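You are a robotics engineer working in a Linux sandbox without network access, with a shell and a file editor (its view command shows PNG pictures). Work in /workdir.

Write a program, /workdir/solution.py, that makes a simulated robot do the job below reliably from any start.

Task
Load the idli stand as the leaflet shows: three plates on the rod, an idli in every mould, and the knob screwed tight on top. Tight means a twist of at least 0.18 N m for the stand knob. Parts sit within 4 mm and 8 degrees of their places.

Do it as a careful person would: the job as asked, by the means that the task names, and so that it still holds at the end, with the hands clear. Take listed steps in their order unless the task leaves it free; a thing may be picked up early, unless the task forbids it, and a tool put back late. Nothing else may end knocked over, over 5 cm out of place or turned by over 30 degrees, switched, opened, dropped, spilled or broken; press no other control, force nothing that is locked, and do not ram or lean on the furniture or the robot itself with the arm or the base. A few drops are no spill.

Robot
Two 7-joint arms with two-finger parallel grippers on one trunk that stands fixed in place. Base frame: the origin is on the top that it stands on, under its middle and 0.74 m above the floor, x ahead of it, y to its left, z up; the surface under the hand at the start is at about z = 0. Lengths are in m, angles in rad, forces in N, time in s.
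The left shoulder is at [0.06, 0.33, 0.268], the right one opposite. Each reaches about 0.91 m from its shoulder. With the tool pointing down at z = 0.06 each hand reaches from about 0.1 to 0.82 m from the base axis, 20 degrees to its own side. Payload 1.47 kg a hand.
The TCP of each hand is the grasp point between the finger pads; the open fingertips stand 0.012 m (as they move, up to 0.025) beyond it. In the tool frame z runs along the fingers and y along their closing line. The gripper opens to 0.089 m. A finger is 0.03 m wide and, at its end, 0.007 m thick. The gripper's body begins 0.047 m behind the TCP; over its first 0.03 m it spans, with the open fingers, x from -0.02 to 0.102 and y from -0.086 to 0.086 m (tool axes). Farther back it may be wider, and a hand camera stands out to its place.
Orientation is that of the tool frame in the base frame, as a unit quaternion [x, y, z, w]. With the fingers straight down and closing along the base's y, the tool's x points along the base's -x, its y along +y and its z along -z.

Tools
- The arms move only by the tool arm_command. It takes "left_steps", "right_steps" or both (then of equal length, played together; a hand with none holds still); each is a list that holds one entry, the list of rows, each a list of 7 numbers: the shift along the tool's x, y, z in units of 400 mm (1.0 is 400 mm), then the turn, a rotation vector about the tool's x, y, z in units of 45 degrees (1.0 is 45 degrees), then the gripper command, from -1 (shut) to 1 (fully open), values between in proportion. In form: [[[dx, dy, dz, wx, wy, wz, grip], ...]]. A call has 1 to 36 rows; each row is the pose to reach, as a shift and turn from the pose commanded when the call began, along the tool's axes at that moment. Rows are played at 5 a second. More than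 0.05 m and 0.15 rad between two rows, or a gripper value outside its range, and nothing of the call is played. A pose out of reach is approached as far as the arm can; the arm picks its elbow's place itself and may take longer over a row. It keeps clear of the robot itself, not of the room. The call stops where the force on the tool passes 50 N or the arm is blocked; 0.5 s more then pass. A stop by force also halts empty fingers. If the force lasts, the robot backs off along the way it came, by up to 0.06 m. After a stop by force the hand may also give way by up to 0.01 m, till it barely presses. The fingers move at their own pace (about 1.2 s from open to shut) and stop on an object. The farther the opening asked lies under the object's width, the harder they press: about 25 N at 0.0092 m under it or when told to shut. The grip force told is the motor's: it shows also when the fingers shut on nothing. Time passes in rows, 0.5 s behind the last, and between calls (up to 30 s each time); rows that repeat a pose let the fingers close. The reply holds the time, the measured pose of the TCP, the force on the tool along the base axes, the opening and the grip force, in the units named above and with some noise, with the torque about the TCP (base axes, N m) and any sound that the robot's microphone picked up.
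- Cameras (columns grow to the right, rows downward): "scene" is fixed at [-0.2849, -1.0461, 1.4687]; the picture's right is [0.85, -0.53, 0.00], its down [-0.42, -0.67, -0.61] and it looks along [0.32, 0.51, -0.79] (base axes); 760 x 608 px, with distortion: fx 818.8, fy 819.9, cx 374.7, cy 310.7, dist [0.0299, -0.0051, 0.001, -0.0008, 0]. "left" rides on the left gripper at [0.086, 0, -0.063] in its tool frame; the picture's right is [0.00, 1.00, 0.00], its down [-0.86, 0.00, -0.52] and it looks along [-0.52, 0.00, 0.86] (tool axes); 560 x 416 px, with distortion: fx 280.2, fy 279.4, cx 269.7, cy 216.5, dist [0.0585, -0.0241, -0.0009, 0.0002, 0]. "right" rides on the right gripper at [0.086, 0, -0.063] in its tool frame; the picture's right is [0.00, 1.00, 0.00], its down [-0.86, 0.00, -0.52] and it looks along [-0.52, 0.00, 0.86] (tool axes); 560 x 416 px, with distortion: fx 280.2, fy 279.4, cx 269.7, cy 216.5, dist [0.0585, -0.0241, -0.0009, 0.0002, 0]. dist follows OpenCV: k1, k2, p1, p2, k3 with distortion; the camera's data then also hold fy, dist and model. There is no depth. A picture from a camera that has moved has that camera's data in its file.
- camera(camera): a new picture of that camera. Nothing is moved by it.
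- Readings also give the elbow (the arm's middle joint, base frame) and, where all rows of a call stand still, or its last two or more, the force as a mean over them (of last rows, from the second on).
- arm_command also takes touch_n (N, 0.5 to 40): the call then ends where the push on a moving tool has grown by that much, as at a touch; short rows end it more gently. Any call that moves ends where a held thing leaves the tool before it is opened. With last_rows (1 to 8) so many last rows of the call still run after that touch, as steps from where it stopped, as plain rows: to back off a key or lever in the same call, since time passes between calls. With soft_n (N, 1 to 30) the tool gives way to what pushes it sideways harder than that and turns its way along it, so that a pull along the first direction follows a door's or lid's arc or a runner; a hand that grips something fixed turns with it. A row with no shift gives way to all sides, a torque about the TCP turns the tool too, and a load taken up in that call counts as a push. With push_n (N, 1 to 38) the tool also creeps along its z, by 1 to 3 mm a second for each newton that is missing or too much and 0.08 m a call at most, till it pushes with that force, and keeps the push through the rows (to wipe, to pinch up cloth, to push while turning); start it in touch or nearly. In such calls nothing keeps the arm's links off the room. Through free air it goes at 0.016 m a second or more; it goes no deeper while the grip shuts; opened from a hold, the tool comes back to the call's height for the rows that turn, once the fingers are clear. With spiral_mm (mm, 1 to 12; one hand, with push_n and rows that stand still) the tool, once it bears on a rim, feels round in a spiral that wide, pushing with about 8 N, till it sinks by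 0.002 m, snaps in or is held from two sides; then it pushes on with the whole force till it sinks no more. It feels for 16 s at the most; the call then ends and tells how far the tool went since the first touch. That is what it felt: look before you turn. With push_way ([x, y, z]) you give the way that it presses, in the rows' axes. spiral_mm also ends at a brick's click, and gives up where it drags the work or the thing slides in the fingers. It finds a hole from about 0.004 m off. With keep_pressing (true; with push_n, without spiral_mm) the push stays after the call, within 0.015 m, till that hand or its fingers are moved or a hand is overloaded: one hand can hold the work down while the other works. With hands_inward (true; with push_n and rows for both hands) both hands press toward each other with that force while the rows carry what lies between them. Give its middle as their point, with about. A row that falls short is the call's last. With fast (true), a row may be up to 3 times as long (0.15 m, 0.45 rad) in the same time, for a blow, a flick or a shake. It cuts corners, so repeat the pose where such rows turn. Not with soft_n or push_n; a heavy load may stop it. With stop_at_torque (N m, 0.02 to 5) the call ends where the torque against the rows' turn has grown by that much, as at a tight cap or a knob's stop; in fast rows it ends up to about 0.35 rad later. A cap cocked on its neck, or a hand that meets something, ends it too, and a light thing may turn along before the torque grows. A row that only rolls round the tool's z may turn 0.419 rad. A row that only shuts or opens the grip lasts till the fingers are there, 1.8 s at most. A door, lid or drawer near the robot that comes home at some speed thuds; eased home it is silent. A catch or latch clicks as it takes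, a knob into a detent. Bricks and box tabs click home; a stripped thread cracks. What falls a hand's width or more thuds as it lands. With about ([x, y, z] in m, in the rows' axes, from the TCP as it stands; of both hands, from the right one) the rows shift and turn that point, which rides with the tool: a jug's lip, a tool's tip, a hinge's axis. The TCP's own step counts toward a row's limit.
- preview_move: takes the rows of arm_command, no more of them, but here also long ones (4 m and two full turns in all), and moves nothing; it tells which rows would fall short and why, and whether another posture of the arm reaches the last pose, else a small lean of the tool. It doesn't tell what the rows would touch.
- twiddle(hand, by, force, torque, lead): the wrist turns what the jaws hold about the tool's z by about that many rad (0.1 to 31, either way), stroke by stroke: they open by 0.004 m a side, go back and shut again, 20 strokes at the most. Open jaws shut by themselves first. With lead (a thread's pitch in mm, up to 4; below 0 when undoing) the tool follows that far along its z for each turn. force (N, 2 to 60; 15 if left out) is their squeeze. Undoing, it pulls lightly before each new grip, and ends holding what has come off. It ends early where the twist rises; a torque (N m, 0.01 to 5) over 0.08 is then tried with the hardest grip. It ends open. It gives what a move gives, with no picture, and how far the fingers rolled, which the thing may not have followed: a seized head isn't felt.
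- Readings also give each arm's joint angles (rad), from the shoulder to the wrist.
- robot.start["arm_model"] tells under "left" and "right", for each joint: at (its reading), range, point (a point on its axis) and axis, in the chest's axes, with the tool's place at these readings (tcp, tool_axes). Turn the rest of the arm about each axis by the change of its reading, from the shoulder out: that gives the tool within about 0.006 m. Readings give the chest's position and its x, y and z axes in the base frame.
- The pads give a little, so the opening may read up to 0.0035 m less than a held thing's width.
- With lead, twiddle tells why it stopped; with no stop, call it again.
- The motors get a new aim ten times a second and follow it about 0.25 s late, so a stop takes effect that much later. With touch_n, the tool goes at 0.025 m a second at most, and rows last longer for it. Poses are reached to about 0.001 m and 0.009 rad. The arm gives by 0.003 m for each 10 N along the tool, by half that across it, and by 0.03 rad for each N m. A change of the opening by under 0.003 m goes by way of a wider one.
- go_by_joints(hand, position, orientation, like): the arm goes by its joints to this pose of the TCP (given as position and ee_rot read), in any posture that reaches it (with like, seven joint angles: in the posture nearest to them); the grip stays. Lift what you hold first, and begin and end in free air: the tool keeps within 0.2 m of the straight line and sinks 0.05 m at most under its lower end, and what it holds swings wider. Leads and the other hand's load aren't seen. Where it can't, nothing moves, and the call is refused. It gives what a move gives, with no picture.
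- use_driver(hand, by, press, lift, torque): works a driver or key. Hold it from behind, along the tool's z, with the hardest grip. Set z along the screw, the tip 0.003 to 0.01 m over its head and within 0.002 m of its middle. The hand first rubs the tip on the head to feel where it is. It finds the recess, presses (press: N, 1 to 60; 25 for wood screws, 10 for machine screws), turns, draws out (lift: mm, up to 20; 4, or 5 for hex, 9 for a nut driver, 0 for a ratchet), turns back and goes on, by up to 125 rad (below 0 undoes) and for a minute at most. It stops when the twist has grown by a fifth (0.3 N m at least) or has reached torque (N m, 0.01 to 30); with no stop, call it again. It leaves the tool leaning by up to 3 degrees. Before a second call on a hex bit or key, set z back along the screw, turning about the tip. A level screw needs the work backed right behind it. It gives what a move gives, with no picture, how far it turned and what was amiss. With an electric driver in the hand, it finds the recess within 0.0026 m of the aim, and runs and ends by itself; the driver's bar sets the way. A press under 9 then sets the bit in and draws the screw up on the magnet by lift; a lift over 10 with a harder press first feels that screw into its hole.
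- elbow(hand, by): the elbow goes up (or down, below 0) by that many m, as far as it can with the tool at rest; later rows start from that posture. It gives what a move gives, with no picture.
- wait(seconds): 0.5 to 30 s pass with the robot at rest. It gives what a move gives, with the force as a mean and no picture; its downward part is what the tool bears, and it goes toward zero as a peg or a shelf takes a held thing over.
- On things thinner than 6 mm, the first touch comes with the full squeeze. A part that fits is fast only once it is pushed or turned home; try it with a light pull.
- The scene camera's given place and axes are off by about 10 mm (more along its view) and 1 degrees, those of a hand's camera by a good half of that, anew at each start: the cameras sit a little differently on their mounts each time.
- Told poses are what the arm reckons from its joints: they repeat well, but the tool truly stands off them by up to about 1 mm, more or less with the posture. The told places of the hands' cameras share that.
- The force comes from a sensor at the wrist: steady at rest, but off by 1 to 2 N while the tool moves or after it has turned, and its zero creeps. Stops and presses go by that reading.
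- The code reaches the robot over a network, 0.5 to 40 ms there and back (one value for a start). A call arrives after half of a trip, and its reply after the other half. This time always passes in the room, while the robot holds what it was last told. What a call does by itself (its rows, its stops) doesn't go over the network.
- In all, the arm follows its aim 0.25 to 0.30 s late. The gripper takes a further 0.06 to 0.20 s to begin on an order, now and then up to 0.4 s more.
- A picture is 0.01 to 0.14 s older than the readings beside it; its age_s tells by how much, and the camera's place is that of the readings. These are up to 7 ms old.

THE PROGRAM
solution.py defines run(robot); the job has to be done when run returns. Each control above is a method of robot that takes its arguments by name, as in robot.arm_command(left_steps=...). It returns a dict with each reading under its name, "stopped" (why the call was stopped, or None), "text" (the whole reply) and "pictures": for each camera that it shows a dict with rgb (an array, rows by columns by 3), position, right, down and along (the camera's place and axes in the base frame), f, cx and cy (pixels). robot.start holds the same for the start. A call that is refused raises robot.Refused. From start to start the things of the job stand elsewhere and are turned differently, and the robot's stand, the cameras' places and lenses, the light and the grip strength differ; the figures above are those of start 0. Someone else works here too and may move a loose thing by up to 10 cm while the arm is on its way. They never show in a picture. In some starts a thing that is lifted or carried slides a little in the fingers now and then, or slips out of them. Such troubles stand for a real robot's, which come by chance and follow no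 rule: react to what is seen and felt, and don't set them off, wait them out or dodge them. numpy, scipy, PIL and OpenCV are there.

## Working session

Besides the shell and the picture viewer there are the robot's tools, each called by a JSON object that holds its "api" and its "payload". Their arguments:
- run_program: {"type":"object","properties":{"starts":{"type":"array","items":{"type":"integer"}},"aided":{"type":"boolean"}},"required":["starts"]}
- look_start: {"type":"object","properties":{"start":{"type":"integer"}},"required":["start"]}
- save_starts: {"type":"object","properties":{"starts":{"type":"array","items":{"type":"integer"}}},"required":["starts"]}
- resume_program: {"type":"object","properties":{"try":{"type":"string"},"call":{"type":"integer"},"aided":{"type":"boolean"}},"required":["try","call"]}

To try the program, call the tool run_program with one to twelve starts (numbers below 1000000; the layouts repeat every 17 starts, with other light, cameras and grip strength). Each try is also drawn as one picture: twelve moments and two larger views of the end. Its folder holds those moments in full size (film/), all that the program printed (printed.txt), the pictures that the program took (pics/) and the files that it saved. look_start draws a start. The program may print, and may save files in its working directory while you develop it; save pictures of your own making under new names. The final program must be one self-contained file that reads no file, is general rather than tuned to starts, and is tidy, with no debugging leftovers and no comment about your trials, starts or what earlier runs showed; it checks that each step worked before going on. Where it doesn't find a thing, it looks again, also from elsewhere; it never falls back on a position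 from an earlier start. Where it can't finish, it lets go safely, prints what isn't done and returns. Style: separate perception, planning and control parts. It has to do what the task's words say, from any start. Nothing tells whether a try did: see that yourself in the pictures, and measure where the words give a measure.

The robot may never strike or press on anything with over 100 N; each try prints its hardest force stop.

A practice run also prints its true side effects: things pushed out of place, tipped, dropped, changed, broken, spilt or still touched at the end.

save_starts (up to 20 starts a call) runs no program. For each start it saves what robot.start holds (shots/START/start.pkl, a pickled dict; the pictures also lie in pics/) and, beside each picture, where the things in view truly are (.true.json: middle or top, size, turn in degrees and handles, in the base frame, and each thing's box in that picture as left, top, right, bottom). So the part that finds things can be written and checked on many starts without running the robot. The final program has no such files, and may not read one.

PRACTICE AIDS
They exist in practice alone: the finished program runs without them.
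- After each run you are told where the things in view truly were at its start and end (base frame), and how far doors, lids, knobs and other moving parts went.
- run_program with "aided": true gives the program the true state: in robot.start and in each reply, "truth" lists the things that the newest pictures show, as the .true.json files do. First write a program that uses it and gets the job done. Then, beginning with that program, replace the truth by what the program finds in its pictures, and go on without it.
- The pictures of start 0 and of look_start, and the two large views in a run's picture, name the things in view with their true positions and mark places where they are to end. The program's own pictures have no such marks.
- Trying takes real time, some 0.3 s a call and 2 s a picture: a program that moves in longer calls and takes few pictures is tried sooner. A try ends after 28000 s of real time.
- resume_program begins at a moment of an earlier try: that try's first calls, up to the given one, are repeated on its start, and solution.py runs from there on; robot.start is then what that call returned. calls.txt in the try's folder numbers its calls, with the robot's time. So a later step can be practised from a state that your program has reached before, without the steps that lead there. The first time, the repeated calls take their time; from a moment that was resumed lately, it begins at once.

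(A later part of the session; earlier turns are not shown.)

```bash
cd /workdir && cat src/20_planning.py
```

```text
# =============================================================================================
# Planning
# =============================================================================================

HEADINGS = np.arange(24) * 2 * np.pi / 24
HOVER = 0.075  # how far over a grip the hand stops to look
ARMS_APART = 0.068  # the robot brings its arms no nearer to each other


class Kinematics:
    """One arm's joints, for many poses at a time."""

    def __init__(self, model, chest):
        self.at = np.array(model['at'])
        self.low, self.high = np.array(model['range']).T
        self.points = np.array(model['point']) + chest
        self.axes = unit(np.array(model['axis']))
        self.tool = frame(np.array(model['tcp']) + chest,
                          Rotation.from_matrix(np.array(model['tool_axes']).T).as_rotvec())
        self.base = self.points[0] * [1, 1, 0]
        self.sense = np.sign(self.axes[0, 2])

    def forward(self, angles):
        """The tool's poses, and a point on each joint's axis and that axis."""
        chain = np.tile(np.eye(4), (len(angles), 1, 1))
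        points, axes = [], []
        for point, axis, change in zip(self.points, self.axes, (angles - self.at).T):
            points.append(carry(chain, [point])[:, 0])
            axes.append(chain[:, :3, :3] @ axis)
            twist = np.zeros((4, 4))
            twist[:3, :3], twist[:3, 3] = np.cross(np.eye(3), axis), np.cross(point, axis)
            sine, cosine = np.sin(change)[:, None, None], np.cos(change)[:, None, None]
            chain = chain @ (np.eye(4) + sine * twist + (1 - cosine) * (twist @ twist))
        return chain @ self.tool, np.stack(points, axis=1), np.stack(axes, axis=1)

    def polar(self, poses):
        """Distance and direction from the arm's base, and the heading from that direction."""
        x, y, _ = np.moveaxis(place(poses) - self.base, -1, 0)
        direction = np.arctan2(y, x)
        heading = np.arctan2(poses[..., 0, 1], -poses[..., 1, 1])
        return np.hypot(x, y), direction, wrap(heading - direction)

    def solve(self, poses):
        """Elbow-up postures: joint angles, joint places, and strain (inf if out of reach)."""
        distance, direction, swing = self.polar(poses)
        angles = np.tile([0.0, 0.0, 0.0, 2.0, 0.0, 1.0, 0.0], (len(poses), 1))
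        angles[:, 0], angles[:, 6] = self.sense * direction, -self.sense * swing
        eagerness = np.array([1, 1, 0.15, 1, 0.5, 1, 1])[:, None]
        for _ in range(14):
            angles = np.clip(angles, self.low + 0.05, self.high - 0.05)
            tools, points, axes = self.forward(angles)
            turn = np.cross(tools[:, :3, :3], poses[:, :3, :3], axis=1).sum(axis=2) / 2
            miss = np.c_[place(poses) - place(tools), 0.3 * turn]
            effect = np.concatenate([np.cross(axes, place(tools)[:, None] - points), 0.3 * axes], 2)
            stiffness = effect.swapaxes(1, 2) @ (eagerness * effect) + 1e-4 * np.eye(6)
            step = ((eagerness * effect) @ np.linalg.solve(stiffness, miss[..., None]))[..., 0]
            angles = angles + step * np.minimum(1, 0.5 / (np.abs(step).max(1, keepdims=True) + 1e-9))
        room = np.minimum(angles - self.low, self.high - angles)
        strain = (2 * angles[:, 2] ** 2 + 1.5 * angles[:, 4] ** 2
                  + (np.maximum(0.3 - room, 0) ** 2).sum(axis=1) * 60
                  + np.maximum(0.4 - angles[:, 5], 0) ** 2 * 60  # a straight wrist may flip
                  + np.maximum(distance - 0.55, 0) ** 2 * 60
                  + np.maximum(1.0 - angles[:, 3], 0) ** 2 * 15  # stretched
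                  + np.maximum(-direction * np.sign(self.base[1]) - 1.5, 0) ** 2 * 30  # by the mast
                  + np.maximum(np.abs(swing) - 2.0, 0) ** 2 * 2)
        return angles, points, np.where(np.linalg.norm(miss, axis=1) < 5e-4, strain, np.inf)


@dataclass(frozen=True, eq=False)
class Grip:
    """How one kind of part is held."""
    width: float
    approach: float  # the opening on the way to it
    squeeze: float  # the opening asked while holding it
    release: float
    height: float  # of the held place, over the part's origin
    reaches: dict  # the tool's pitch -> how far the held place lies beyond the TCP
    symmetry: int  # how many of the headings put it down alike
    balls: np.ndarray  # its bulk, as rows of middle and radius

    def tools(self, pose):
        """The tool's poses for a part at this pose, by pitch and heading."""
        spot = carry(pose, [UP * self.height])[0]
        return np.array([[tool_frame(spot, heading, pitch) @ frame(-UP * reach)
                          for heading in HEADINGS] for pitch, reach in self.reaches.items()])


def ball_ring(radius, z, count, size):
    return np.c_[circle(radius, z, count), np.full(count, size)]


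GRIPS = {
    # The tool leans so that the rod can pass between the gripper's body and the camera.
    PLATE: Grip(0.018, 0.04, 0.0, 0.04, 0.030, {LOOK_DOWN: 0.015}, 3,
                np.r_[ball_ring(0.075, 0.009, 24, 0.01), ball_ring(0.05, 0.012, 12, 0.012),
                      ball_ring(0.02, 0.012, 6, 0.012)]),
    IDLI: Grip(0.056, 0.07, 0.048, 0.066, 0.0,
               {0.0: 0.014, -0.2: 0.0152, 0.2: 0.0152, -0.38: 0.0168, 0.38: 0.0168, -0.52: 0.018},
               24, ball_ring(0.016, 0.0, 6, 0.0125)),
    KNOB: Grip(0.032, 0.056, 0.0, 0.044, 0.020, {0.0: 0.016, -0.35: 0.016, 0.35: 0.016}, 24,
               ball_ring(0.0, 0.015, 1, 0.017)),
}


def hand_balls(opening):
    """The bulk of the hand, as rows of middle and radius in the tool's axes."""
    tip, half = fingertip(opening), opening / 2
    finger = [(x, half + 0.0035, tip - z, 0.004) for x in (-0.011, 0, 0.011) for z in (0.002, 0.014)]
    finger += [(0, half + 0.007, tip - z, 0.009) for z in (0.014, 0.028)]
    finger += [(0, half + 0.014, tip - 0.048, 0.016), (0, half + 0.03, -0.056, 0.018),
               (0.003, 0.03, -0.07, 0.026), (0, 0.018, -0.105, 0.035)]
    middle = [(0.003, 0, -0.07, 0.026), (0, 0, -0.15, 0.045), (0, 0, -0.21, 0.055),
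              (-0.042, 0, -0.092, 0.019), (-0.042, 0, -0.108, 0.019),
              (0.05, 0, -0.112, 0.008), (0.068, 0, -0.101, 0.008), (0.094, 0, -0.083, 0.023)]
    return np.array(middle + [(x, side * y, z, r) for x, y, z, r in finger for side in (-1, 1)])


def bar_distance(points, bars):
    """The distance from each point to the nearest of some round bars."""
    starts, ends, radii = map(np.array, zip(*bars))
    spans, offsets = ends - starts, points[..., None, :] - starts
    along = np.clip((offsets * spans).sum(-1) / (spans * spans).sum(-1), 0, 1)
    return (np.linalg.norm(offsets - along[..., None] * spans, axis=-1) - radii).min(axis=-1)


class Obstacles:
    """What one arm has to keep clear of: the things as upright posts, the robot as bars."""

    def __init__(self, world, base, parked_arm, without=None):
        self.world = world
        self.posts = [(0, 0, 0.055, 0.09), (0.04, 0, 0.045, 0.11), (-0.07, 0, 0.045, 0.11),
                      (*base[:2], 0.068, 0.02)]
        self.other_arm = [(a, b, 0.068) for a, b in zip(parked_arm, parked_arm[1:])]
        self.mast = (UP * 0.11, np.array([-0.17, 0, 1.0]), 0.03)
        self.column = (base, base + UP * 0.3, 0.06)
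        for thing in world.things:
            if thing is not without:
                self._add(thing.kind, thing.pose, thing.doubt)
        if world.stand:
            self._add_stand(world.stand, face=without is not world.stand)

    def _add(self, kind, pose, doubt, widest=np.inf):
        x, y, z = place(pose)
        steps = {PLATE: [(PLATE_RADIUS, PLATE_RIM_Z), (SLEEVE_RADIUS, PLATE_HEIGHT)],
                 FOOT: [(RING_OUTER, RING_Z), (0.011, HUB_HEIGHT), (ROD_RADIUS, ROD_TOP)],
                 IDLI: [(IDLI_RADIUS, 0.006), (0.02, IDLI_HALF_HEIGHT)],
                 KNOB: [(KNOB_RADIUS, KNOB_HEIGHT)]}[kind]
        self.posts += [(x, y, radius + doubt, z + top) for radius, top in steps if radius <= widest]

    def _add_stand(self, stand, face):
        self._add(FOOT, stand.pose, stand.doubt)
        if stand.turns:
            self._add(PLATE, stand.top, stand.doubt, PLATE_RADIUS if face else SLEEVE_RADIUS)
        for mould in stand.filled:
            self._add(IDLI, stand.seat(mould), stand.doubt)
        if stand.has_knob:
            self._add(KNOB, shifted(stand.pose, UP * (STACK_TOP + 0.006)), stand.doubt)

    def distance(self, points):
        x, y, z = np.moveaxis(points, -1, 0)
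        nearest = self.world.far_edge - 0.01 - x

        def block(out, over):
            return np.where((out > 0) & (over > 0), np.sqrt(out ** 2 + over ** 2),
                            np.maximum(out, over))

        for px, py, radius, top in self.posts:
            out = np.sqrt((x - px) ** 2 + (y - py) ** 2) - radius
            nearest = np.minimum(nearest, block(out, z - top))
        if self.world.tray is not None:
            local = np.abs((points - place(self.world.tray)) @ self.world.tray[:3, :2]).max(axis=-1)
            out = np.maximum(local - TRAY_HALF, TRAY_FLOOR_HALF - local)
            nearest = np.minimum(nearest, block(out, z - TRAY_RIM_Z))
        if self.world.leaflet is not None:
            local = (points - place(self.world.leaflet)) @ self.world.leaflet[:3, :2]
            before = (LEAFLET_LEAN * z - local[..., 0]) / np.hypot(1, LEAFLET_LEAN)
            out = np.maximum(before, np.abs(local[..., 1]) - LEAFLET_HALF - 0.01) - 0.003 - 0.05 * z
            nearest = np.minimum(nearest, block(out, z - LEAFLET_HEIGHT - 0.01))
        return nearest

    def clearance(self, tools, balls, lifts):
        """The room left round the balls, for each lift (rows) of each of the tool's poses."""
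        points = carry(tools, balls[:, :3]) + np.multiply.outer(lifts, UP)[:, None, None]
        return (self.distance(points) - balls[:, 3]).min(axis=-1)

    def arm_room(self, tools, balls, joints):
        """The room that the forearm has, and that the balls have to the robot itself."""
        forearm = np.linspace(joints[:, 3], joints[:, 5], 3, axis=1)
        hand = hand_balls(FULL_OPENING)
        rooms = (self.distance(forearm) - 0.045,
                 bar_distance(forearm, [self.mast]) - 0.045,
                 bar_distance(forearm, self.other_arm) - 0.045 - ARMS_APART,
                 bar_distance(carry(tools, hand[:, :3]), self.other_arm) - hand[:, 3] - ARMS_APART,
                 bar_distance(carry(tools, balls[:, :3]), [self.mast, self.column, *self.other_arm])
                 - balls[:, 3])
        return np.concatenate(rooms, axis=1).min(axis=1)


def likeness(tools, tool):
    """1 for each of the poses that is turned as `tool` is, and less the more it differs."""
    return np.exp(-((tools[..., :3, :3] - tool[:3, :3]) ** 2).sum(axis=(-1, -2)) / 0.36)


def between(start, end, share):
    """The pose that far along the straight way from one pose to another."""
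    change = relative(start, end)
    return start @ frame(place(change) * share, turn_of(change) * share)


def in_steps(poses, step, turn=0.14):
    """Evenly spaced poses along a chain of poses, without its first."""
    changes = [relative(a, b) for a, b in zip(poses, poses[1:])]
    marks = np.cumsum([0] + [max(np.linalg.norm(place(change)) / step,
                                 np.linalg.norm(turn_of(change)) / turn, 1e-6) for change in changes])
    stops = np.interp(np.linspace(0, marks[-1], int(np.ceil(marks[-1])) + 1)[1:], marks,
                      np.arange(len(poses)))
    legs = np.minimum(stops.astype(int), len(changes) - 1)
    return [between(poses[leg], poses[leg + 1], stop - leg) for leg, stop in zip(legs, stops)]


@dataclass
class Grasp:
    arm: object
    thing: Thing
    tool: np.ndarray


class Planner:
    """Chooses arms, grips, viewpoints and ways."""

    def __init__(self, arms, world):
        self.arms, self.world = arms, world
        self.doubted = []  # grasps that did not work out
        self.unreached = {arm: [] for arm in arms}  # poses that an arm fell short of
        self.other_arm = {}  # the other arm's joints: it is parked while this one moves
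        for arm, other in zip(arms, arms[::-1]):
            tool = post(other, *PARKING)
            joints = other.kinematics.solve(tool[None])[1]
            self.other_arm[arm] = [other.kinematics.base, *joints[0, [1, 2, 3, 5, 6]], place(tool)]

    def obstacles(self, arm, without=None):
        return Obstacles(self.world, arm.kinematics.base, self.other_arm[arm], without)

    @staticmethod
    def bulk(arm, opening):
        """The hand with what it holds."""
        if not arm.load:
            return hand_balls(opening)
        balls = GRIPS[arm.load.kind].balls
        return np.r_[hand_balls(opening), np.c_[carry(arm.load.hold, balls[:, :3]), balls[:, 3]]]

    def rate(self, arm, tools, balls, rise, margin=0.0, without=None):
        """The cost of coming straight down by `rise` to each of the poses; inf where it can't."""
        shape, tools = tools.shape[:-2], tools.reshape(-1, 4, 4)
        obstacles = self.obstacles(arm, without)
        _, joints, cost = arm.kinematics.solve(tools)
        able = np.flatnonzero(np.isfinite(cost))
        if len(able):
            tools, tops = tools[able], shifted(tools[able], UP * rise)
            _, top_joints, top_cost = arm.kinematics.solve(tops)
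            lifts = rise * np.linspace(0, 1, int(rise / 0.02) + 2) ** 1.5
            room = np.min([*obstacles.clearance(tools, balls, lifts),
                           obstacles.arm_room(tools, balls, joints[able]),
                           obstacles.arm_room(tops, balls, top_joints)], axis=0) - margin
            cost[able] = np.maximum(cost[able], top_cost)
            cost[able] += np.where(room > 0, (np.maximum(0.012 - room, 0) / 0.004) ** 2, np.inf)
            for pose in self.unreached[arm]:
                near = np.linalg.norm((place(tools) - place(pose))[:, :2], axis=1) < 0.06
                cost[able] += 10 * near * likeness(tools, pose)
        return cost.reshape(shape)

    @staticmethod
    def effort(arm, tools):
        """The cost of getting to each of the poses from where the arm is."""
        swing = arm.kinematics.polar(tools)[2] - arm.kinematics.polar(arm.pose)[2]
        lean = np.abs(tools[..., 2, 0] - arm.pose[2, 0])
        distance = np.linalg.norm((place(tools) - place(arm.pose))[..., :2], axis=-1)
        return 0.15 * np.abs(swing) + lean + np.minimum(20 * distance, 0.5 + distance)

    def placing_costs(self, arm, grip, pose, seats):
        """The cost of bringing a part to the best of the seats, for each grip on it at `pose`."""
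        holds = relative(grip.tools(pose), frame(place(pose), UP * yaw(pose)))
        costs = np.min([self.rate_setdowns(arm, grip, seat @ np.linalg.inv(holds), seat)
                        for seat in seats], axis=0)
        return np.tile(costs.reshape(len(costs), grip.symmetry, -1).min(axis=1), grip.symmetry)

    def rate_setdowns(self, arm, grip, tools, seat):
        """As rate, at the stand, where the fingertips may touch the top plate's face."""
        rise = ROD_TOP + 0.04 - place(seat)[2]
        return self.rate(arm, tools, hand_balls(grip.release), rise, without=self.world.stand)

    def choose_grasp(self, things, seats, upright=False):
        """The thing, arm and grip that serve best for filling one of the seats."""
        best, choice, placing = np.inf, None, {}
        arms = sorted((arm for arm in self.arms if arm.camera.calibrated), key=lambda a: a.parked)
        for arm, thing in product(arms, things):
            grip = GRIPS[thing.kind]
            tools = grip.tools(thing.pose)
            lean = np.abs(tools[..., 2, 0])
            cost = self.effort(arm, tools) + (1e6 if upright else 10) * lean + 0.7 * arm.parked
            for failed in self.doubted:
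                if gap(failed.thing.pose, thing.pose) < 0.02:
                    cost += 2 + 8 * (failed.arm is arm) * likeness(tools, failed.tool)
            key = arm.side, yaw(thing.pose)
            if cost.min() < best and key not in placing:
                placing[key] = self.placing_costs(arm, grip, thing.pose, seats)
            cost += placing.get(key, 0)
            if cost.min() < best:
                on_stand = self.on_stand(thing)
                cost += (self.rate_setdowns(arm, grip, tools, thing.pose) if on_stand else
                         self.rate(arm, tools, hand_balls(grip.approach), HOVER, without=thing))
            if cost.min() < best:
                best, choice = cost.min(), Grasp(arm, thing, tools.reshape(-1, 4, 4)[cost.argmin()])
        if choice is None:
            raise Setback(f'no arm finds a grip on the {things[0].kind.name}')
        return choice

    def on_stand(self, thing):
        stand = self.world.stand
        return gap(thing.pose, stand.pose) < PLATE_RADIUS and place(thing.pose)[2] > HUB_HEIGHT

    def choose_setdown(self, arm, seats):
        """Which of the seats the load should go to, and the load's turn there."""
        grip = GRIPS[arm.load.kind]
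        turns = np.arange(grip.symmetry) * 2 * np.pi / grip.symmetry
        costs = []
        for seat in seats:
            tools = np.array([turned(seat, UP * turn) for turn in turns]) @ np.linalg.inv(arm.load.hold)
            costs.append(self.rate_setdowns(arm, grip, tools, seat) + self.effort(arm, tools))
        if not np.isfinite(np.min(costs)):
            raise Setback(f'the {arm.side} arm finds no way to the stand with its load')
        seat, turn = np.unravel_index(np.argmin(costs), np.shape(costs))
        return seat, turns[turn]

    def viewpoints(self, arm, target, distances):
        """Poses from which the camera sees a point over the fingers, and their costs."""
        sight = unit(np.array([-0.43, 0.0, 0.9]))
        tools = np.array([tool_frame(target, heading, pitch) @ frame(-CAMERA_PLACE - distance * sight)
                          for distance in distances for pitch in (0.45, 0.22, 0.0)
                          for heading in HEADINGS])
        return tools, self.rate(arm, tools, hand_balls(FULL_OPENING), 0.05, margin=0.02)

    def lookout(self, arms, target, distance):
        """An arm and a handy pose for looking steeply down on a point."""
        best, choice = np.inf, None
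        for arm in sorted(arms, key=lambda arm: arm.parked):
            if best > 5:
                tools, costs = self.viewpoints(arm, target, distance + np.array([0, 0.05, 0.1]))
                costs += self.effort(arm, tools) - 3 * tools[:, 2, 0] + 5 * place(tools)[:, 2]
                if costs.min() < best:
                    best, choice = costs.min(), (arm, tools[costs.argmin()])
        if choice is None:
            raise Setback('no camera can be brought over that place')
        return choice

    def free_spot(self, arm):
        """A pose of the tool over a free spot for its load, near where that came from."""
        load = arm.load
        spots = table_grid(place(load.source), 0.2, load.kind.rest_z, 0.04).reshape(-1, 3)
        tools = np.array([load.tool_for(frame(spot + UP * self.world.floor_under(frame(spot)),
                                              UP * turn))
                          for spot in spots for turn in HEADINGS[::3]])
        costs = (self.rate(arm, tools, self.bulk(arm, GRIPS[load.kind].release), HOVER)
                 + self.effort(arm, tools)
                 + 20 * np.linalg.norm(place(tools) - place(load.source), axis=1))
        if not np.isfinite(costs.min()):
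            raise Setback(f'there is no free spot for the {load.kind.name}')
        return shifted(tools[costs.argmin()], UP * HOVER)

    def calibration_poses(self, arm, target, count=5):
        """Viewpoints on one point that differ as much as they can, in the order of visiting."""
        tools, costs = self.viewpoints(arm, target, (0.2, 0.25, 0.3))
        tools = tools[costs < min(costs.min() + 1.5, 5)]
        if len(tools) < 6 * count:
            return []
        traits = np.c_[tools[:, :3, :3].reshape(-1, 9), 3 * tools[:, 2, 0], 8 * place(tools)[:, 2]]
        chosen = [int(place(tools)[:, 2].argmin())]
        while len(chosen) < count:
            apart = np.linalg.norm(traits[:, None] - traits[chosen], axis=-1).min(axis=1)
            chosen.append(int(apart.argmax()))
        return sorted(tools[chosen], key=lambda tool: arm.kinematics.polar(tool)[2])

    def peek(self, arm, over_rod, view):
        """A pose near `over_rod` from which the stand shows beside the held plate.

        `view` is an earlier picture in which that plate has been hidden.
        """
        stand = self.world.stand
        rim = carry(stand.top, circle(PLATE_RADIUS if stand.turns else RING_OUTER, RING_Z, 36))
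        shifts = [distance * radial(heading) + UP * lift for distance in (0.1, 0.14, 0.18, 0.22)
                  for heading in HEADINGS for lift in (0.02, 0.08)]
        tools = np.array([shifted(turned(over_rod, UP * spin), shift)
                          for spin in (0, -0.7, 0.7) for shift in shifts])
        _, in_view = view.share(view.seen, carry(view.tool @ np.linalg.inv(tools), rim))
        halfway = np.array([between(tool, over_rod, 0.5) for tool in tools])
        balls = self.bulk(arm, arm.opening)
        costs = (self.rate(arm, np.array([tools, halfway]), balls, 0.0, margin=0.015).max(axis=0)
                 + 12 * (1 - in_view) + 10 * place(tools)[:, 2]
                 + 0.5 * np.abs(arm.kinematics.polar(tools)[2] - arm.kinematics.polar(over_rod)[2])
                 + 5 * np.linalg.norm(place(tools) - place(over_rod), axis=1))
        if not np.isfinite(costs.min()):
            raise Setback('there is no place from which to see the stand past the plate')
        return tools[costs.argmin()]

    def choose_stroke(self, knob):
        """The arm that can turn the upright knob farthest at a time, its first pose and that angle."""
        grip, pace = GRIPS[KNOB], 0.1
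        body = hand_balls(grip.release)
        best, choice = np.inf, None
        for arm in (arm for arm in self.arms if arm.camera.calibrated):
            headings = arm.kinematics.polar(knob)[1] + np.arange(2.7, -2.75, -pace)
            tools = np.array([turned(grip.tools(knob)[0, 0], UP * heading) for heading in headings])
            costs = self.rate(arm, shifted(tools, -UP * 0.008), body[body[:, 2] < -0.04], 0.04, 0.004)
            for first, count in product(range(len(tools)), range(4, int(1.5 * np.pi / pace) + 1)):
                if first + count < len(tools):
                    cost = costs[first:first + count + 1].max() + 30 / (count * pace) + 3 * arm.parked
                    if cost < best:
                        best, choice = cost, (arm, tools[first], count * pace)
        if choice is None:
            raise Setback('no arm has room to turn the knob')
        return choice

    def way_up(self, arm):
        """Poses that lift a load off the table, after drawing it out from under what overhangs it."""
        shifts = np.r_[np.zeros((1, 3)), *(circle(0.005 * k, 0, 12) for k in range(1, 9))]
        tools = np.array([shifted(arm.pose, shift + UP * 0.006) for shift in shifts])
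        room = self.obstacles(arm).clearance(tools, self.bulk(arm, arm.opening), [0.01, 0.03])
        costs = np.linalg.norm(shifts, axis=1) + 5 * np.maximum(0.005 - room.min(axis=0), 0)
        low = tools[costs.argmin()]
        return shifted(arm.pose, UP * 0.006), low, shifted(low, UP * 0.035)

    def way(self, arm, goal, opening):
        """Poses that swing round the arm's base to the goal, no higher than the things demand."""
        obstacles, balls = self.obstacles(arm), self.bulk(arm, max(opening, arm.opening))
        best, choice = np.inf, None
        for *shape, slope in product((1.0, 0.4, 2.5), (0.0, 0.06, -0.06, 0.14, -0.12), (0.0, 0.5),
                                     (0.02, 0.1)):
            tools = lifted(arc(arm.kinematics, arm.pose, goal, *shape), balls, obstacles, slope)
            tools = np.array([arm.pose, *tools, goal])
            _, joints, strain = arm.kinematics.solve(tools)
            strain = np.minimum(strain, 25)
            room = np.minimum(obstacles.arm_room(tools, balls, joints),
                              obstacles.clearance(tools, balls, [0.0])[0] + 0.005)
            cramp = np.maximum(min(0.015, room[0], room[-1]) - room, 0)
            faults = 100 * cramp.sum() + np.maximum(strain - max(3, *strain[[0, -1]]), 0).sum() / 20
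            if faults < best and room.min() > min(0.003, room[0], room[-1]) - 0.003:
                best, choice = faults, tools[1:]
            if best < 0.2:
                break
        if choice is None:
            raise Setback(f'the {arm.side} arm finds no clear way')
        return choice


def arc(kinematics, start, goal, timing, bulge, dip):
    """Poses on a bow round an arm's base.

    With a `timing` under 1 the hand turns early; by `dip` its wrist bends further on the way.
    """
    first, last = np.array(kinematics.polar(start)), np.array(kinematics.polar(goal))
    leans = [turned(shifted(pose, -place(pose)), -UP * polar[1:].sum())
             for pose, polar in ((start, first), (goal, last))]
    count = int(max(gap(start, goal) / 0.02, abs(last - first)[1:].sum() / 0.15)) + 3
    tools = []
    for progress in np.linspace(0, 1, count if timing == 1 else 2 * count):
        share, turn_share = progress ** max(1 / timing, 1), progress ** max(timing, 1)
        distance, direction, swing = first + (last - first) * [share, share, turn_share]
        spot = (distance + bulge * np.sin(np.pi * share)) * radial(direction)
        height = np.interp(share, [0, 1], [place(start)[2], place(goal)[2]])
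        tool = frame(kinematics.base + spot + UP * height, UP * (direction + swing))
        tools.append(turned(tool @ between(*leans, turn_share),
                            dip * np.sin(np.pi * turn_share) * radial(direction + np.pi / 2)))
    return np.array(tools)


def lifted(tools, balls, obstacles, slope):
    """A chain of poses at the heights that clear the things, rising and sinking only once."""
    heights = place(tools)[:, 2] - place(tools)[:, 2].min()
    tools, lifts = shifted(tools, -np.outer(heights, UP)), np.arange(0, 0.36, 0.015)
    room = obstacles.clearance(tools, balls, lifts)
    need = lifts[(room >= np.minimum(0.015, room.max(axis=0) - 0.002)).argmax(axis=0)]
    need[[0, -1]] = heights[[0, -1]]
    need = np.minimum(np.maximum.accumulate(need), np.maximum.accumulate(need[::-1])[::-1])
    apart = np.abs(np.subtract.outer(np.arange(len(tools)), np.arange(len(tools))))
    return shifted(tools, np.outer((need - slope * np.maximum(apart - 1, 0)).max(axis=1), UP))


def post(arm, outward, distance=0.42, height=0.40, pitch=0.45):
    """A high pose, camera away from the arm's base, `outward` rad round to the arm's own side."""
    direction = outward * np.sign(arm.kinematics.base[1])
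    return tool_frame(arm.kinematics.base + distance * radial(direction) + UP * height,
                      direction, pitch)


PARKING = (1.05, 0.45, 0.38, 0.05)
STRAIGHT_WRIST = (0.0, 0.45, 0.45, 1.0)
SURVEY = ((0.0,), (-0.85, 0.40, 0.40, 0.3), (0.8, 0.40, 0.40, 0.3))
SEARCH = ((1.6, 0.36, 0.36, 0.15), (0.4, 0.52, 0.38, 0.5), (0.0, 0.32, 0.3, 0.0),
          (-0.4, 0.52, 0.38, 0.5), (-1.3, 0.36, 0.36, 0.1))
```

```bash
cd /workdir && cat src/30_control.py
```

```text
# =============================================================================================
# Control
# =============================================================================================

SHIFT_UNIT, TURN_UNIT, MOST_ROWS = 0.4, np.pi / 4, 36
ARM_GIVE = 0.00045  # along the tool, with the pads, for each newton


@dataclass
class Load:
    kind: Kind
    hold: np.ndarray  # its pose in the tool's axes
    source: np.ndarray  # where it was picked up

    def tool_for(self, pose):
        """Where the tool has to be for the load to be at this pose."""
        return pose @ np.linalg.inv(self.hold)

    def nearest(self, tool, pose):
        """Of the three turns of `pose` that look alike, the one nearest to the load's."""
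        return turned(pose, UP * THIRD * np.round((yaw(tool @ self.hold) - yaw(pose)) / THIRD))


class Arm:
    """Moves one hand and keeps its newest readings."""

    def __init__(self, robot, side):
        self.robot, self.side, self.reply = robot, side, robot.start
        self.kinematics = Kinematics(robot.start['arm_model'][side], robot.start['chest position'])
        self.camera = Camera()
        self.aim, self.asked_opening = self.pose, self.opening  # what the hand was last told
        self.load = None
        self.parked = False

    def read(self, name):
        return np.array(self.reply[f'{self.side}_{name}'], float)

    @property
    def pose(self):
        return frame(self.read('position'), Rotation.from_quat(self.read('ee_rot')).as_rotvec())

    @property
    def opening(self):
        return float(self.read('opening'))

    @property
    def angles(self):
        return self.read('joint angles')

    @property
    def flipped(self):
        """Whether the arm has gone over into a posture that the planning doesn't reckon with."""
        return np.abs(self.angles - self.kinematics.solve(self.pose[None])[0][0]).max() > 1.8

    def picture(self):
        picture = self.robot.camera(camera=self.side)['pictures'][self.side]
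        return View(picture, self.pose, self.opening, self.camera)

    @property
    def twist(self):
        """The torque on the hand about the upright."""
        return self.read('moment')[2]

    def _call(self, control, **arguments):
        """Works one of the robot's controls; gives why that was stopped, or None."""
        try:
            self.reply = control(**arguments)
        except self.robot.Refused as refusal:
            raise Setback(f'a move was refused ({refusal})') from refusal
        if self.load and self.opening < GRIPS[self.load.kind].width - 0.0055:
            name, self.load = self.load.kind.name, None
            raise Setback(f'the {name} has slipped out of the {self.side} hand')
        return self.reply['stopped']

    def _play(self, moves, **guards):
        """Plays rows of shift and turn in the tool's axes; tells whether a guard ended them."""
        grip = float(np.clip(2 * self.asked_opening / FULL_OPENING - 1, -1, 1))
        rows = [[*map(float, move / np.repeat([SHIFT_UNIT, TURN_UNIT], 3)), grip] for move in moves]
        stopped = self._call(self.robot.arm_command, **{f'{self.side}_steps': [rows]}, **guards)
        self.aim = self.pose if stopped else self.aim @ frame(*np.split(moves[-1], 2))
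        if stopped and not (guards and 'asked' in stopped):
            raise Setback(stopped)
        return bool(stopped)

    def follow(self, poses, rest=0, **guards):
        """Goes through closely spaced poses, then rests for some rows; True if a guard ended it."""
        self.aim, moves = self.pose, []
        for pose in [*poses] + [poses[-1]] * rest:
            if len(moves) == MOST_ROWS or np.linalg.norm(turn_of(relative(self.aim, pose))) > 2.8:
                if self._play(moves, **guards):
                    return True
                self._check_arrival(0.02)
                moves = []
            change = relative(self.aim, pose)
            moves.append(np.r_[place(change), turn_of(change)])
        if self._play(moves, **guards):
            return True
        self._check_arrival(0.006)
        return False

    def _check_arrival(self, tolerance):
        def miss():
            change = relative(self.pose, self.aim)
            return np.linalg.norm(place(change)) + 0.1 * np.linalg.norm(turn_of(change))

        if miss() > tolerance / 2:
            self._call(self.robot.wait, seconds=0.5)
        if miss() > tolerance:
            raise Setback(f'the {self.side} arm fell short of its pose')

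    def glide(self, *poses, step=0.04, turn=0.14, rest=0):
        self.follow(in_steps([self.pose, *poses], step, turn), rest)

    def settle(self, goal, tolerance=0.0004):
        """Goes to a nearby pose and takes out what is left of the miss."""
        for _ in range(3):
            self.glide(goal, step=0.015, turn=0.06)
            if gap(self.pose, goal) < tolerance:
                break

    def rise_to(self, height, step=0.03):
        if height > place(self.pose)[2]:
            self.glide(shifted(self.pose, UP * (height - place(self.pose)[2])), step=step)

    def lower(self, depth, touch, gentle=0.0, creep=0.002):
        """Goes straight down, the last stretch slowly; tells whether a touch ended it."""
        start = self.pose
        middle, end = shifted(start, -UP * max(depth - gentle, 0)), shifted(start, -UP * depth)
        return self.follow(in_steps([start, middle], 0.005) + in_steps([middle, end], creep),
                           touch_n=touch)

    def nudge(self, depth):
        """Shifts the aim along the fingers; against something firm this sets the push."""
        self._play(np.outer([0.25, 0.5, 0.75, 1], [0, 0, depth, 0, 0, 0]))

    def ease(self):
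        """Takes the push off."""
        self.nudge(place(relative(self.aim, self.pose))[2])

    def roll(self, angle, pace, shift, **guards):
        """Turns about the fingers' axis while shifting a little along the tool's axes."""
        count = int(max(abs(angle) / pace, np.linalg.norm(shift) / 0.0005) + 0.99) or 1
        return self._play(np.outer(np.arange(1, count + 1) / count, [*shift, 0, 0, angle]), **guards)

    def screw(self, angle, pace, **guards):
        return self.roll(angle, pace, UP * THREAD_PITCH * angle / (2 * np.pi), **guards)

    def wind_back(self, start):
        """Rolls back to where a stroke began, as much lower as it has brought the knob."""
        angle = self.kinematics.polar(self.aim)[2] - self.kinematics.polar(start)[2]
        start = shifted(start, UP * THREAD_PITCH * angle / (2 * np.pi))
        self.roll(angle, 0.4, place(relative(self.aim, start)))
        return start

    def set_fingers(self, opening):
        self.asked_opening = opening
        self._play(np.zeros((1, 6)))

    def release(self):
        opening, self.load = GRIPS[self.load.kind].release, None
        self.set_fingers(opening)

    def raise_elbow(self, tolerance):
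        """Brings an elbow that has swung aside back up, with the tool at rest."""
        highest = self.kinematics.solve(self.pose[None])[1][0, 3]
        if np.linalg.norm(self.kinematics.forward(self.angles[None])[1][0, 3] - highest) > tolerance:
            self._call(self.robot.elbow, hand=self.side, by=0.3)

    def unfold(self, goal):
        """Goes to a high pose by the joints, into the posture that the planning reckons with."""
        self.rise_to(LEAFLET_HEIGHT + 0.09)
        like = self.kinematics.solve(goal[None])[0][0]
        self._call(self.robot.go_by_joints, hand=self.side, position=place(goal).tolist(),
                   orientation=Rotation.from_matrix(goal[:3, :3]).as_quat().tolist(),
                   like=like.tolist())
        self.aim = goal
        self._check_arrival(0.01)
```

```bash
cd /workdir && cat src/40_job.py
```

```text
# =============================================================================================
# The job
# =============================================================================================

OVER_ROD = ROD_TOP + 0.05  # a height of the TCP at which the fingers clear the rod and the knob
SEAT_TOLERANCE, TURN_TOLERANCE = 0.0028, np.radians(3.5)
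AIMED_TORQUE, LEAST_TORQUE = 1.5 * TIGHT_TORQUE, 1.25 * TIGHT_TORQUE
FEELING_PATTERN = np.r_[np.zeros((1, 3)), circle(1, 0, 6), circle(2, 0, 12)]


class GiveUp(Exception):
    """A step has failed too often."""


class Job:
    def __init__(self, robot):
        self.arms = [Arm(robot, side) for side in ('left', 'right')]
        self.active = self.arms[0]
        self.world = World()
        self.planner = Planner(self.arms, self.world)
        self.view = None  # the newest look at the table
        self.overviews = {}
        self.strays = []  # idlis that lie on the top plate, but not well in a mould

    @property
    def stand(self):
        return self.world.stand

    def run(self):
        steps = [('finding the parts', self.get_bearings),
                 ('calibrating a camera', self.calibrate_on_table)]
        for level in range(len(LEAFLET_TURNS)):
            steps.append((f'plate {level + 1}', partial(self.add_plate, level)))
            steps += [(f'idli {count} of plate {level + 1}', partial(self.fill_moulds, count))
                      for count in range(1, len(SEATS) + 1)]
        steps += [('putting the knob on', self.add_knob), ('tightening the knob', self.screw_knob)]
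        try:
            while steps:
                self.attempt(*steps[0])
                steps.pop(0)
            print('The stand is loaded and its knob is tight.')
        except GiveUp:
            pass
        finally:
            if steps:
                print('Not done: ' + ', '.join(name for name, _ in steps) + '.')
            self.clear_hands()

    def attempt(self, name, step, tries=6):
        for count in range(tries):
            try:
                if count:
                    self.recover()
                return step()
            except Setback as setback:
                print(f'{name}: {setback}')
        raise GiveUp

    def recover(self):
        """Empties the hand and takes a new look at everything."""
        self.empty_hand()
        if self.stand and self.active.camera.calibrated:
            self.world.things = []
            self.survey(SURVEY)
            self.inspect()

    def empty_hand(self):
        arm = self.active
        if not arm.load and arm.asked_opening in [grip.squeeze for grip in GRIPS.values()]:
            arm.set_fingers(max(arm.opening + 0.012, GRIPS[PLATE].release))
        at_stand = self.stand and gap(arm.pose, self.stand.pose) < 0.15
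        arm.rise_to(OVER_ROD + 0.02 if at_stand else 0.1, step=0.015)
        if arm.load:
            self.put_back(arm)

    def clear_hands(self):
        for action in (self.empty_hand, self.empty_hand, partial(self.park, self.active)):
            try:
                action()
            except Setback as setback:
                print(f'clearing the hands: {setback}')

    # ----- moving and looking ----------------------------------------------------------------

    def travel(self, arm, goal, opening=None):
        """Brings one hand to a pose, with the other one out of its way."""
        if arm is not self.active:
            self.park(self.active)
        self.active, arm.parked = arm, False
        arm.asked_opening = opening or arm.asked_opening
        if not arm.load and arm.flipped:
            with suppress(Setback):
                arm.unfold(post(arm, *STRAIGHT_WRIST))
        self.planner.unreached[arm].append(goal)
        arm.glide(*self.planner.way(arm, goal, arm.asked_opening), rest=1)
        self.planner.unreached[arm].pop()
        arm.raise_elbow(0.08)

    def park(self, arm):
        if not arm.parked:
            self.travel(arm, post(arm, *PARKING))
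            arm.parked = True

    def look_at_load(self, arm):
        self.view = arm.picture()
        if arm.load:
            arm.load.hold = regard_load(self.view, arm.load.kind, arm.load.hold)

    def look(self, arm):
        """Takes a picture and updates the load and the world; tells whether the stand showed."""
        self.look_at_load(arm)
        return self.world.take_in(self.view)

    def look_at_stand(self, arm):
        """Measures the stand from where the hand is; tells how far it has moved."""
        before = self.stand.pose
        if not self.look(arm):
            raise Setback('the stand does not show where it was')
        return gap(before, self.stand.pose)

    def survey(self, posts, arms=None, until=lambda: False):
        for arm in arms or sorted(self.arms, key=lambda arm: arm is not self.active):
            for settings in posts:
                if until():
                    return
                self.travel(arm, post(arm, *settings), FULL_OPENING)
                self.look(arm)
                self.overviews[arm.side, settings] = self.view

    def search(self, name, found):
        """Looks round, from more and more places, until `found` gives something."""
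        for posts in (SURVEY, SEARCH):
            self.survey(posts, until=found)
        if not found():
            raise Setback(f'no {name} is to be seen')
        return found()

    def get_bearings(self):
        for arm in sorted(self.arms, key=lambda arm: -abs(place(arm.pose)[1])):
            arm.unfold(post(arm, *PARKING))
            arm.parked = True
        self.survey(SURVEY, self.arms[::-1])
        self.world.map_fixtures(self.overviews.values())
        self.search('stand', lambda: self.stand)

    def calibrate(self, arm, plate):
        """Finds how a camera sits on its hand, by looking at one plate from several sides."""
        sightings = []
        for tool in self.planner.calibration_poses(arm, place(plate)):
            self.travel(arm, tool, FULL_OPENING)
            self.look(arm)
            fit = fit_plate(self.view, plate, slack(0.02, 0.02, 0.03), 0.035)
            if len(fit.vents[0]) >= 9:
                sightings.append((self.view, fit))
        mount = solve_mount(sightings, place(plate)[2])
        if mount is not None:
            arm.camera.mount, arm.camera.calibrated = mount, True
            self.survey(SURVEY, [arm])
            self.world.map_fixtures(self.overviews.values())

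    def calibrate_on_table(self):
        for choice in (0, 0, 1, 2):
            plates = self.search('plate', partial(self.world.loose, PLATE))
            pairs = sorted(product(self.arms, plates),
                           key=lambda pair: abs(pair[0].kinematics.polar(pair[1].pose)[0] - 0.42))
            arm, plate = pairs[choice % len(pairs)]
            self.calibrate(arm, plate.pose)
            if arm.camera.calibrated:
                return
        raise Setback('the views on the plates do not agree')

    def calibrate_on_stand(self):
        for arm in self.arms:
            if not arm.camera.calibrated and not self.stand.filled:
                self.calibrate(arm, self.stand.top)

    def inspect(self):
        """Looks down on the stand and notes what it really carries."""
        arms = [arm for arm in self.arms if arm.camera.calibrated]
        for distance in (0.2, 0.3, 0.36):
            arm, tool = self.planner.lookout(arms, place(self.stand.top) + UP * 0.03, distance)
            self.travel(arm, tool, FULL_OPENING)
            view = arm.picture()
            if self.stand.take_new_plate(view) or self.stand.find(view):
                self.stand.turn_to_idlis(view)
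                self.strays = self.stand.check_moulds(view, SEAT_TOLERANCE)
                self.stand.has_knob = self.stand.knob_height(view) is not None
                return
        raise Setback('the stand does not show where it was')

    # ----- picking up and putting back -------------------------------------------------------

    def fetch(self, kind, seats):
        """Picks up a loose part that can be brought to one of the seats; gives the arm."""
        for _ in range(8):
            things = self.search(kind.name, partial(self.world.loose, kind))
            grasp = self.planner.choose_grasp(things, seats())
            arm, hover = grasp.arm, shifted(grasp.tool, UP * HOVER)
            if (grasp.thing.view.tool is self.view.tool and arm is self.active
                    and np.linalg.norm(place(hover) - place(self.view.tool)) < 0.025):
                return self.take(grasp)
            self.planner.doubted.append(grasp)
            self.travel(arm, hover, GRIPS[kind].approach)
            self.world.things.remove(grasp.thing)
            self.look(arm)
            if any(gap(thing.pose, hover) < 0.04 for thing in self.world.loose(kind)):
                self.planner.doubted.pop()
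            else:
                self.travel(*self.planner.lookout([arm], place(grasp.thing.pose), 0.3), FULL_OPENING)
                self.look(arm)
        raise Setback(f'no {kind.name} is found where it was seen before')

    def take(self, grasp):
        """Comes down on a part and shuts the fingers on it; gives the arm."""
        arm, thing, grip = grasp.arm, grasp.thing, GRIPS[grasp.thing.kind]
        on_stand = self.planner.on_stand(thing)
        depth = OVER_ROD - place(grasp.tool)[2] if on_stand else HOVER
        self.planner.doubted.append(grasp)
        self.travel(arm, shifted(grasp.tool, UP * depth), grip.approach)
        depth = place(arm.pose)[2] - place(grasp.tool)[2]
        by_touch = 0.012 if on_stand and thing.kind is IDLI else 0.0
        if arm.lower(depth - by_touch, touch=5):
            raise Setback(f'the fingers met something on the way down to the {thing.kind.name}')
        if by_touch:
            # The fingertips feel for the plate, then leave room for their advance in shutting.
            advance = fingertip(grip.width) - fingertip(grip.approach)
            arm.lower(by_touch + advance, touch=1.5, gentle=1.0, creep=0.001)
            arm.rise_to(place(arm.pose)[2] + advance)
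        arm.set_fingers(grip.squeeze)
        if abs(arm.opening - grip.width) > 0.004:
            raise Setback(f'the fingers did not shut on the {thing.kind.name}')
        self.planner.doubted.pop()
        hold = relative(arm.pose, thing.pose)
        hold[1, 3] = 0.0
        arm.load = Load(thing.kind, hold, thing.pose)
        if not on_stand:
            self.world.things.remove(thing)
            arm.glide(*self.planner.way_up(arm), step=0.006)
        return arm

    def put_back(self, arm):
        """Sets the load down on a free spot of the table."""
        self.travel(arm, self.planner.free_spot(arm))
        with suppress(Setback):
            self.look(arm)
        arm.lower(HOVER + 0.004, touch=4, gentle=0.012)
        arm.release()
        arm.rise_to(place(arm.pose)[2] + HOVER)

    # ----- plates ----------------------------------------------------------------------------

    def add_plate(self, level):
        def shelf():
            return self.stand.shelf(level, LEAFLET_TURNS[level])

        if len(self.stand.turns) == level:
            if level:
                self.fill_moulds(len(SEATS))
            arm = self.fetch(PLATE, lambda: [shelf()])
            self.thread_plate(arm, shelf)
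            self.seat_plate(arm, shelf())
        for _ in range(3):
            if len(self.stand.turns) == level:
                raise Setback('the plate does not show on the stand')
            if abs(self.stand.turns[level] - LEAFLET_TURNS[level]) < TURN_TOLERANCE:
                return self.calibrate_on_stand()
            plate = Thing(PLATE, self.stand.top, self.view)
            self.stand.forget_top()
            self.seat_plate(self.take(self.planner.choose_grasp([plate], [shelf()])), shelf())
        raise Setback('the plate does not stay turned as the leaflet shows')

    def thread_plate(self, arm, shelf):
        """Finds the stand past the held plate and slides the plate down over the rod."""
        def over_rod():
            _, turn = self.planner.choose_setdown(arm, [shelf()])
            return frame(place(self.stand.pose) + UP * (ROD_TOP + 0.02), UP * (yaw(shelf()) + turn))

        self.look_at_load(arm)
        for _ in range(3):
            self.travel(arm, self.planner.peek(arm, arm.load.tool_for(over_rod()), self.view))
            if self.look_at_stand(arm) < 0.02:
                break
        self.travel(arm, arm.load.tool_for(over_rod()))
        self.look_at_load(arm)
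        self.feel_for_rod(arm, arm.load.nearest(arm.pose, shelf()), FEELING_PATTERN[:7] * 0.003, 0.018)

    def feel_for_rod(self, arm, pose, offsets, depth):
        """Lowers the load, turned as `pose`, at one offset after another until the rod is in it.

        Tells whether it has come to bear on something there.
        """
        def sunk():
            return ROD_TOP - place(arm.pose @ arm.load.hold)[2]

        for offset in offsets:
            over = frame(place(self.stand.pose) + offset + UP * (ROD_TOP + 0.004), UP * yaw(pose))
            arm.settle(arm.load.tool_for(over))
            height = place(arm.pose)[2]
            for _ in range(3):  # a tip that has entered the hole's mouth draws the stand into line
                touched = arm.lower(depth + 0.008 - sunk(), touch=5, gentle=1.0)
                if sunk() > depth:
                    return touched
                if sunk() < 0.0015:
                    break
            arm.rise_to(height, step=0.01)
            self.look(arm)
        raise Setback(f'the {arm.load.kind.name} does not find the rod')

    def seat_plate(self, arm, shelf):
        """Lowers a plate along the rod, levels and turns it, and lets go when it bears."""
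        def height():
            return place(arm.pose @ arm.load.hold)[2] - place(shelf)[2]

        for _ in range(5):
            stuck = height() > 0.008 and arm.lower(height() - 0.006, touch=6)
            self.look_at_load(arm)
            plate, goal = arm.pose @ arm.load.hold, arm.load.nearest(arm.pose, shelf)
            error = turn_of(goal @ np.linalg.inv(plate))
            if np.linalg.norm(error) > np.radians(1.2):
                arm.glide(turned(arm.pose, error, carry(plate, [UP * PLATE_HEIGHT / 2])[0]),
                          step=0.005, turn=0.04)
            if not stuck:
                break
        touched = arm.lower(min(height(), 0.012) + 0.004, touch=3, gentle=1.0, creep=0.0012)
        if not touched or height() > 0.003:
            raise Setback(f'the plate does not bear on its place ({height() * 1000:+.0f} mm)')
        arm.release()
        arm.rise_to(OVER_ROD)
        self.inspect()

    # ----- idlis -----------------------------------------------------------------------------

    def free_moulds(self):
        return sorted(set(range(len(SEATS))) - self.stand.filled)

    def free_seats(self):
        return [self.stand.seat(mould) for mould in self.free_moulds()]

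    def fill_moulds(self, count):
        """Goes on until so many of the top plate's moulds hold a well seated idli."""
        for _ in range(4):
            if len(self.stand.filled) >= count:
                return
            if self.strays:
                arm = self.take(self.planner.choose_grasp(self.strays, self.free_seats()))
                arm.rise_to(OVER_ROD, step=0.02)
            else:
                arm = self.fetch(IDLI, self.free_seats)
            self.seat_idli(arm)
        if len(self.stand.filled) < count:
            raise Setback('the idli does not settle in its mould')

    def seat_idli(self, arm):
        def tool_at(height):
            return arm.load.tool_for(shifted(turned(self.stand.seat(mould), UP * turn), UP * height))

        for _ in range(3):
            index, turn = self.planner.choose_setdown(arm, self.free_seats())
            mould = self.free_moulds()[index]
            high = OVER_ROD - place(tool_at(0))[2]
            self.travel(arm, tool_at(high))
            if self.look_at_stand(arm) < 0.003:
                break
        if arm.follow(in_steps([arm.pose, tool_at(0.02)], 0.005), rest=1, touch_n=5):
            raise Setback('the hand met something on the way down to the mould')
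        self.look_at_load(arm)
        arm.settle(tool_at(0.012), 0.0006)
        if not arm.lower(0.016, touch=1.5, gentle=1.0, creep=0.001):
            raise Setback('the mould is not under the idli')
        arm.release()
        arm.rise_to(OVER_ROD)
        self.stand.filled.add(mould)
        self.inspect()

    # ----- the knob --------------------------------------------------------------------------

    def add_knob(self):
        def rod_tip():
            return frame(place(self.stand.pose) + UP * ROD_TOP)

        if self.stand.has_knob:
            return
        self.fill_moulds(len(SEATS))
        arm = self.fetch(KNOB, lambda: [rod_tip()])
        for _ in range(3):
            _, turn = self.planner.choose_setdown(arm, [rod_tip()])
            over = shifted(turned(rod_tip(), UP * turn), UP * 0.025)
            self.travel(arm, arm.load.tool_for(over))
            if self.look_at_stand(arm) < 0.02:
                break
        if not self.feel_for_rod(arm, over, FEELING_PATTERN * 0.0012, 0.0032):
            raise Setback('the rod is not under the knob')
        arm.release()
        self.stand.has_knob = True

    def knob_height(self, arm):
        """How far the knob still stands over the top plate's sleeve, as the camera sees it."""
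        height = self.stand.knob_height(arm.picture())
        if height is None:
            raise Setback('the knob does not show on the rod')
        return height

    def screw_knob(self):
        """Runs the knob down its thread stroke by stroke, then tightens it."""
        self.add_knob()
        arm, start, stroke = self.straddle_knob()
        self.knob_height(arm)
        for _ in range(int(1.5 * (ROD_TOP - STACK_TOP) / THREAD_PITCH * 2 * np.pi / stroke)):
            with self.holding_knob(arm, 10):
                stalled = arm.screw(stroke, 0.15, stop_at_torque=0.12)
            start = arm.wind_back(start)
            if stalled and self.knob_height(arm) < 0.0025:
                torque = self.tighten(arm)
                if torque >= LEAST_TORQUE:
                    arm.set_fingers(GRIPS[KNOB].approach)
                    arm.rise_to(OVER_ROD + 0.03)
                    return print(f'The knob has taken {torque:.2f} N m.')
                start = arm.wind_back(start)
        raise Setback('the knob does not run down to the top plate')

    def straddle_knob(self):
        """Brings open, upright fingers round the knob; gives the arm, its pose and its stroke."""
        self.active.rise_to(OVER_ROD + 0.03)
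        self.inspect()
        if not self.stand.has_knob:
            raise Setback('the knob does not show on the rod')
        knob = frame(place(self.stand.pose) + UP * (STACK_TOP + 0.005))
        arm, start, stroke = self.planner.choose_stroke(knob)
        self.travel(arm, shifted(start, UP * 0.04), GRIPS[KNOB].approach)
        arm.raise_elbow(0.02)
        arm.settle(shifted(start, UP * 0.03))
        if arm.lower(0.03, touch=5):
            raise Setback('the fingers met something on the way down to the knob')
        return arm, arm.aim, stroke

    @contextmanager
    def holding_knob(self, arm, force):
        """Grips the knob and presses the stand to the table, so that it doesn't turn along."""
        grip = GRIPS[KNOB]
        arm.set_fingers(grip.squeeze)
        if abs(arm.opening - grip.width) > 0.004:
            raise Setback('the fingers did not shut on the knob')
        arm.nudge(force * ARM_GIVE)
        yield
        arm.ease()
        arm.set_fingers(grip.release)

    def tighten(self, arm):
        """Turns on in small steps while the torque grows, up to the aimed one; gives what it felt."""
        with self.holding_knob(arm, 16):
            twists, held = [arm.twist], [-np.inf]
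            while (max(held) - twists[0] < AIMED_TORQUE and len(held) - np.argmax(held) < 8
                   and len(held) < 28):
                arm.screw(0.06, 0.03)
                twists.append(arm.twist)
                held.append(np.median(twists[-3:]))
        return max(held) - max(twists[0], arm.twist)


def run(robot):
    Job(robot).run()
```

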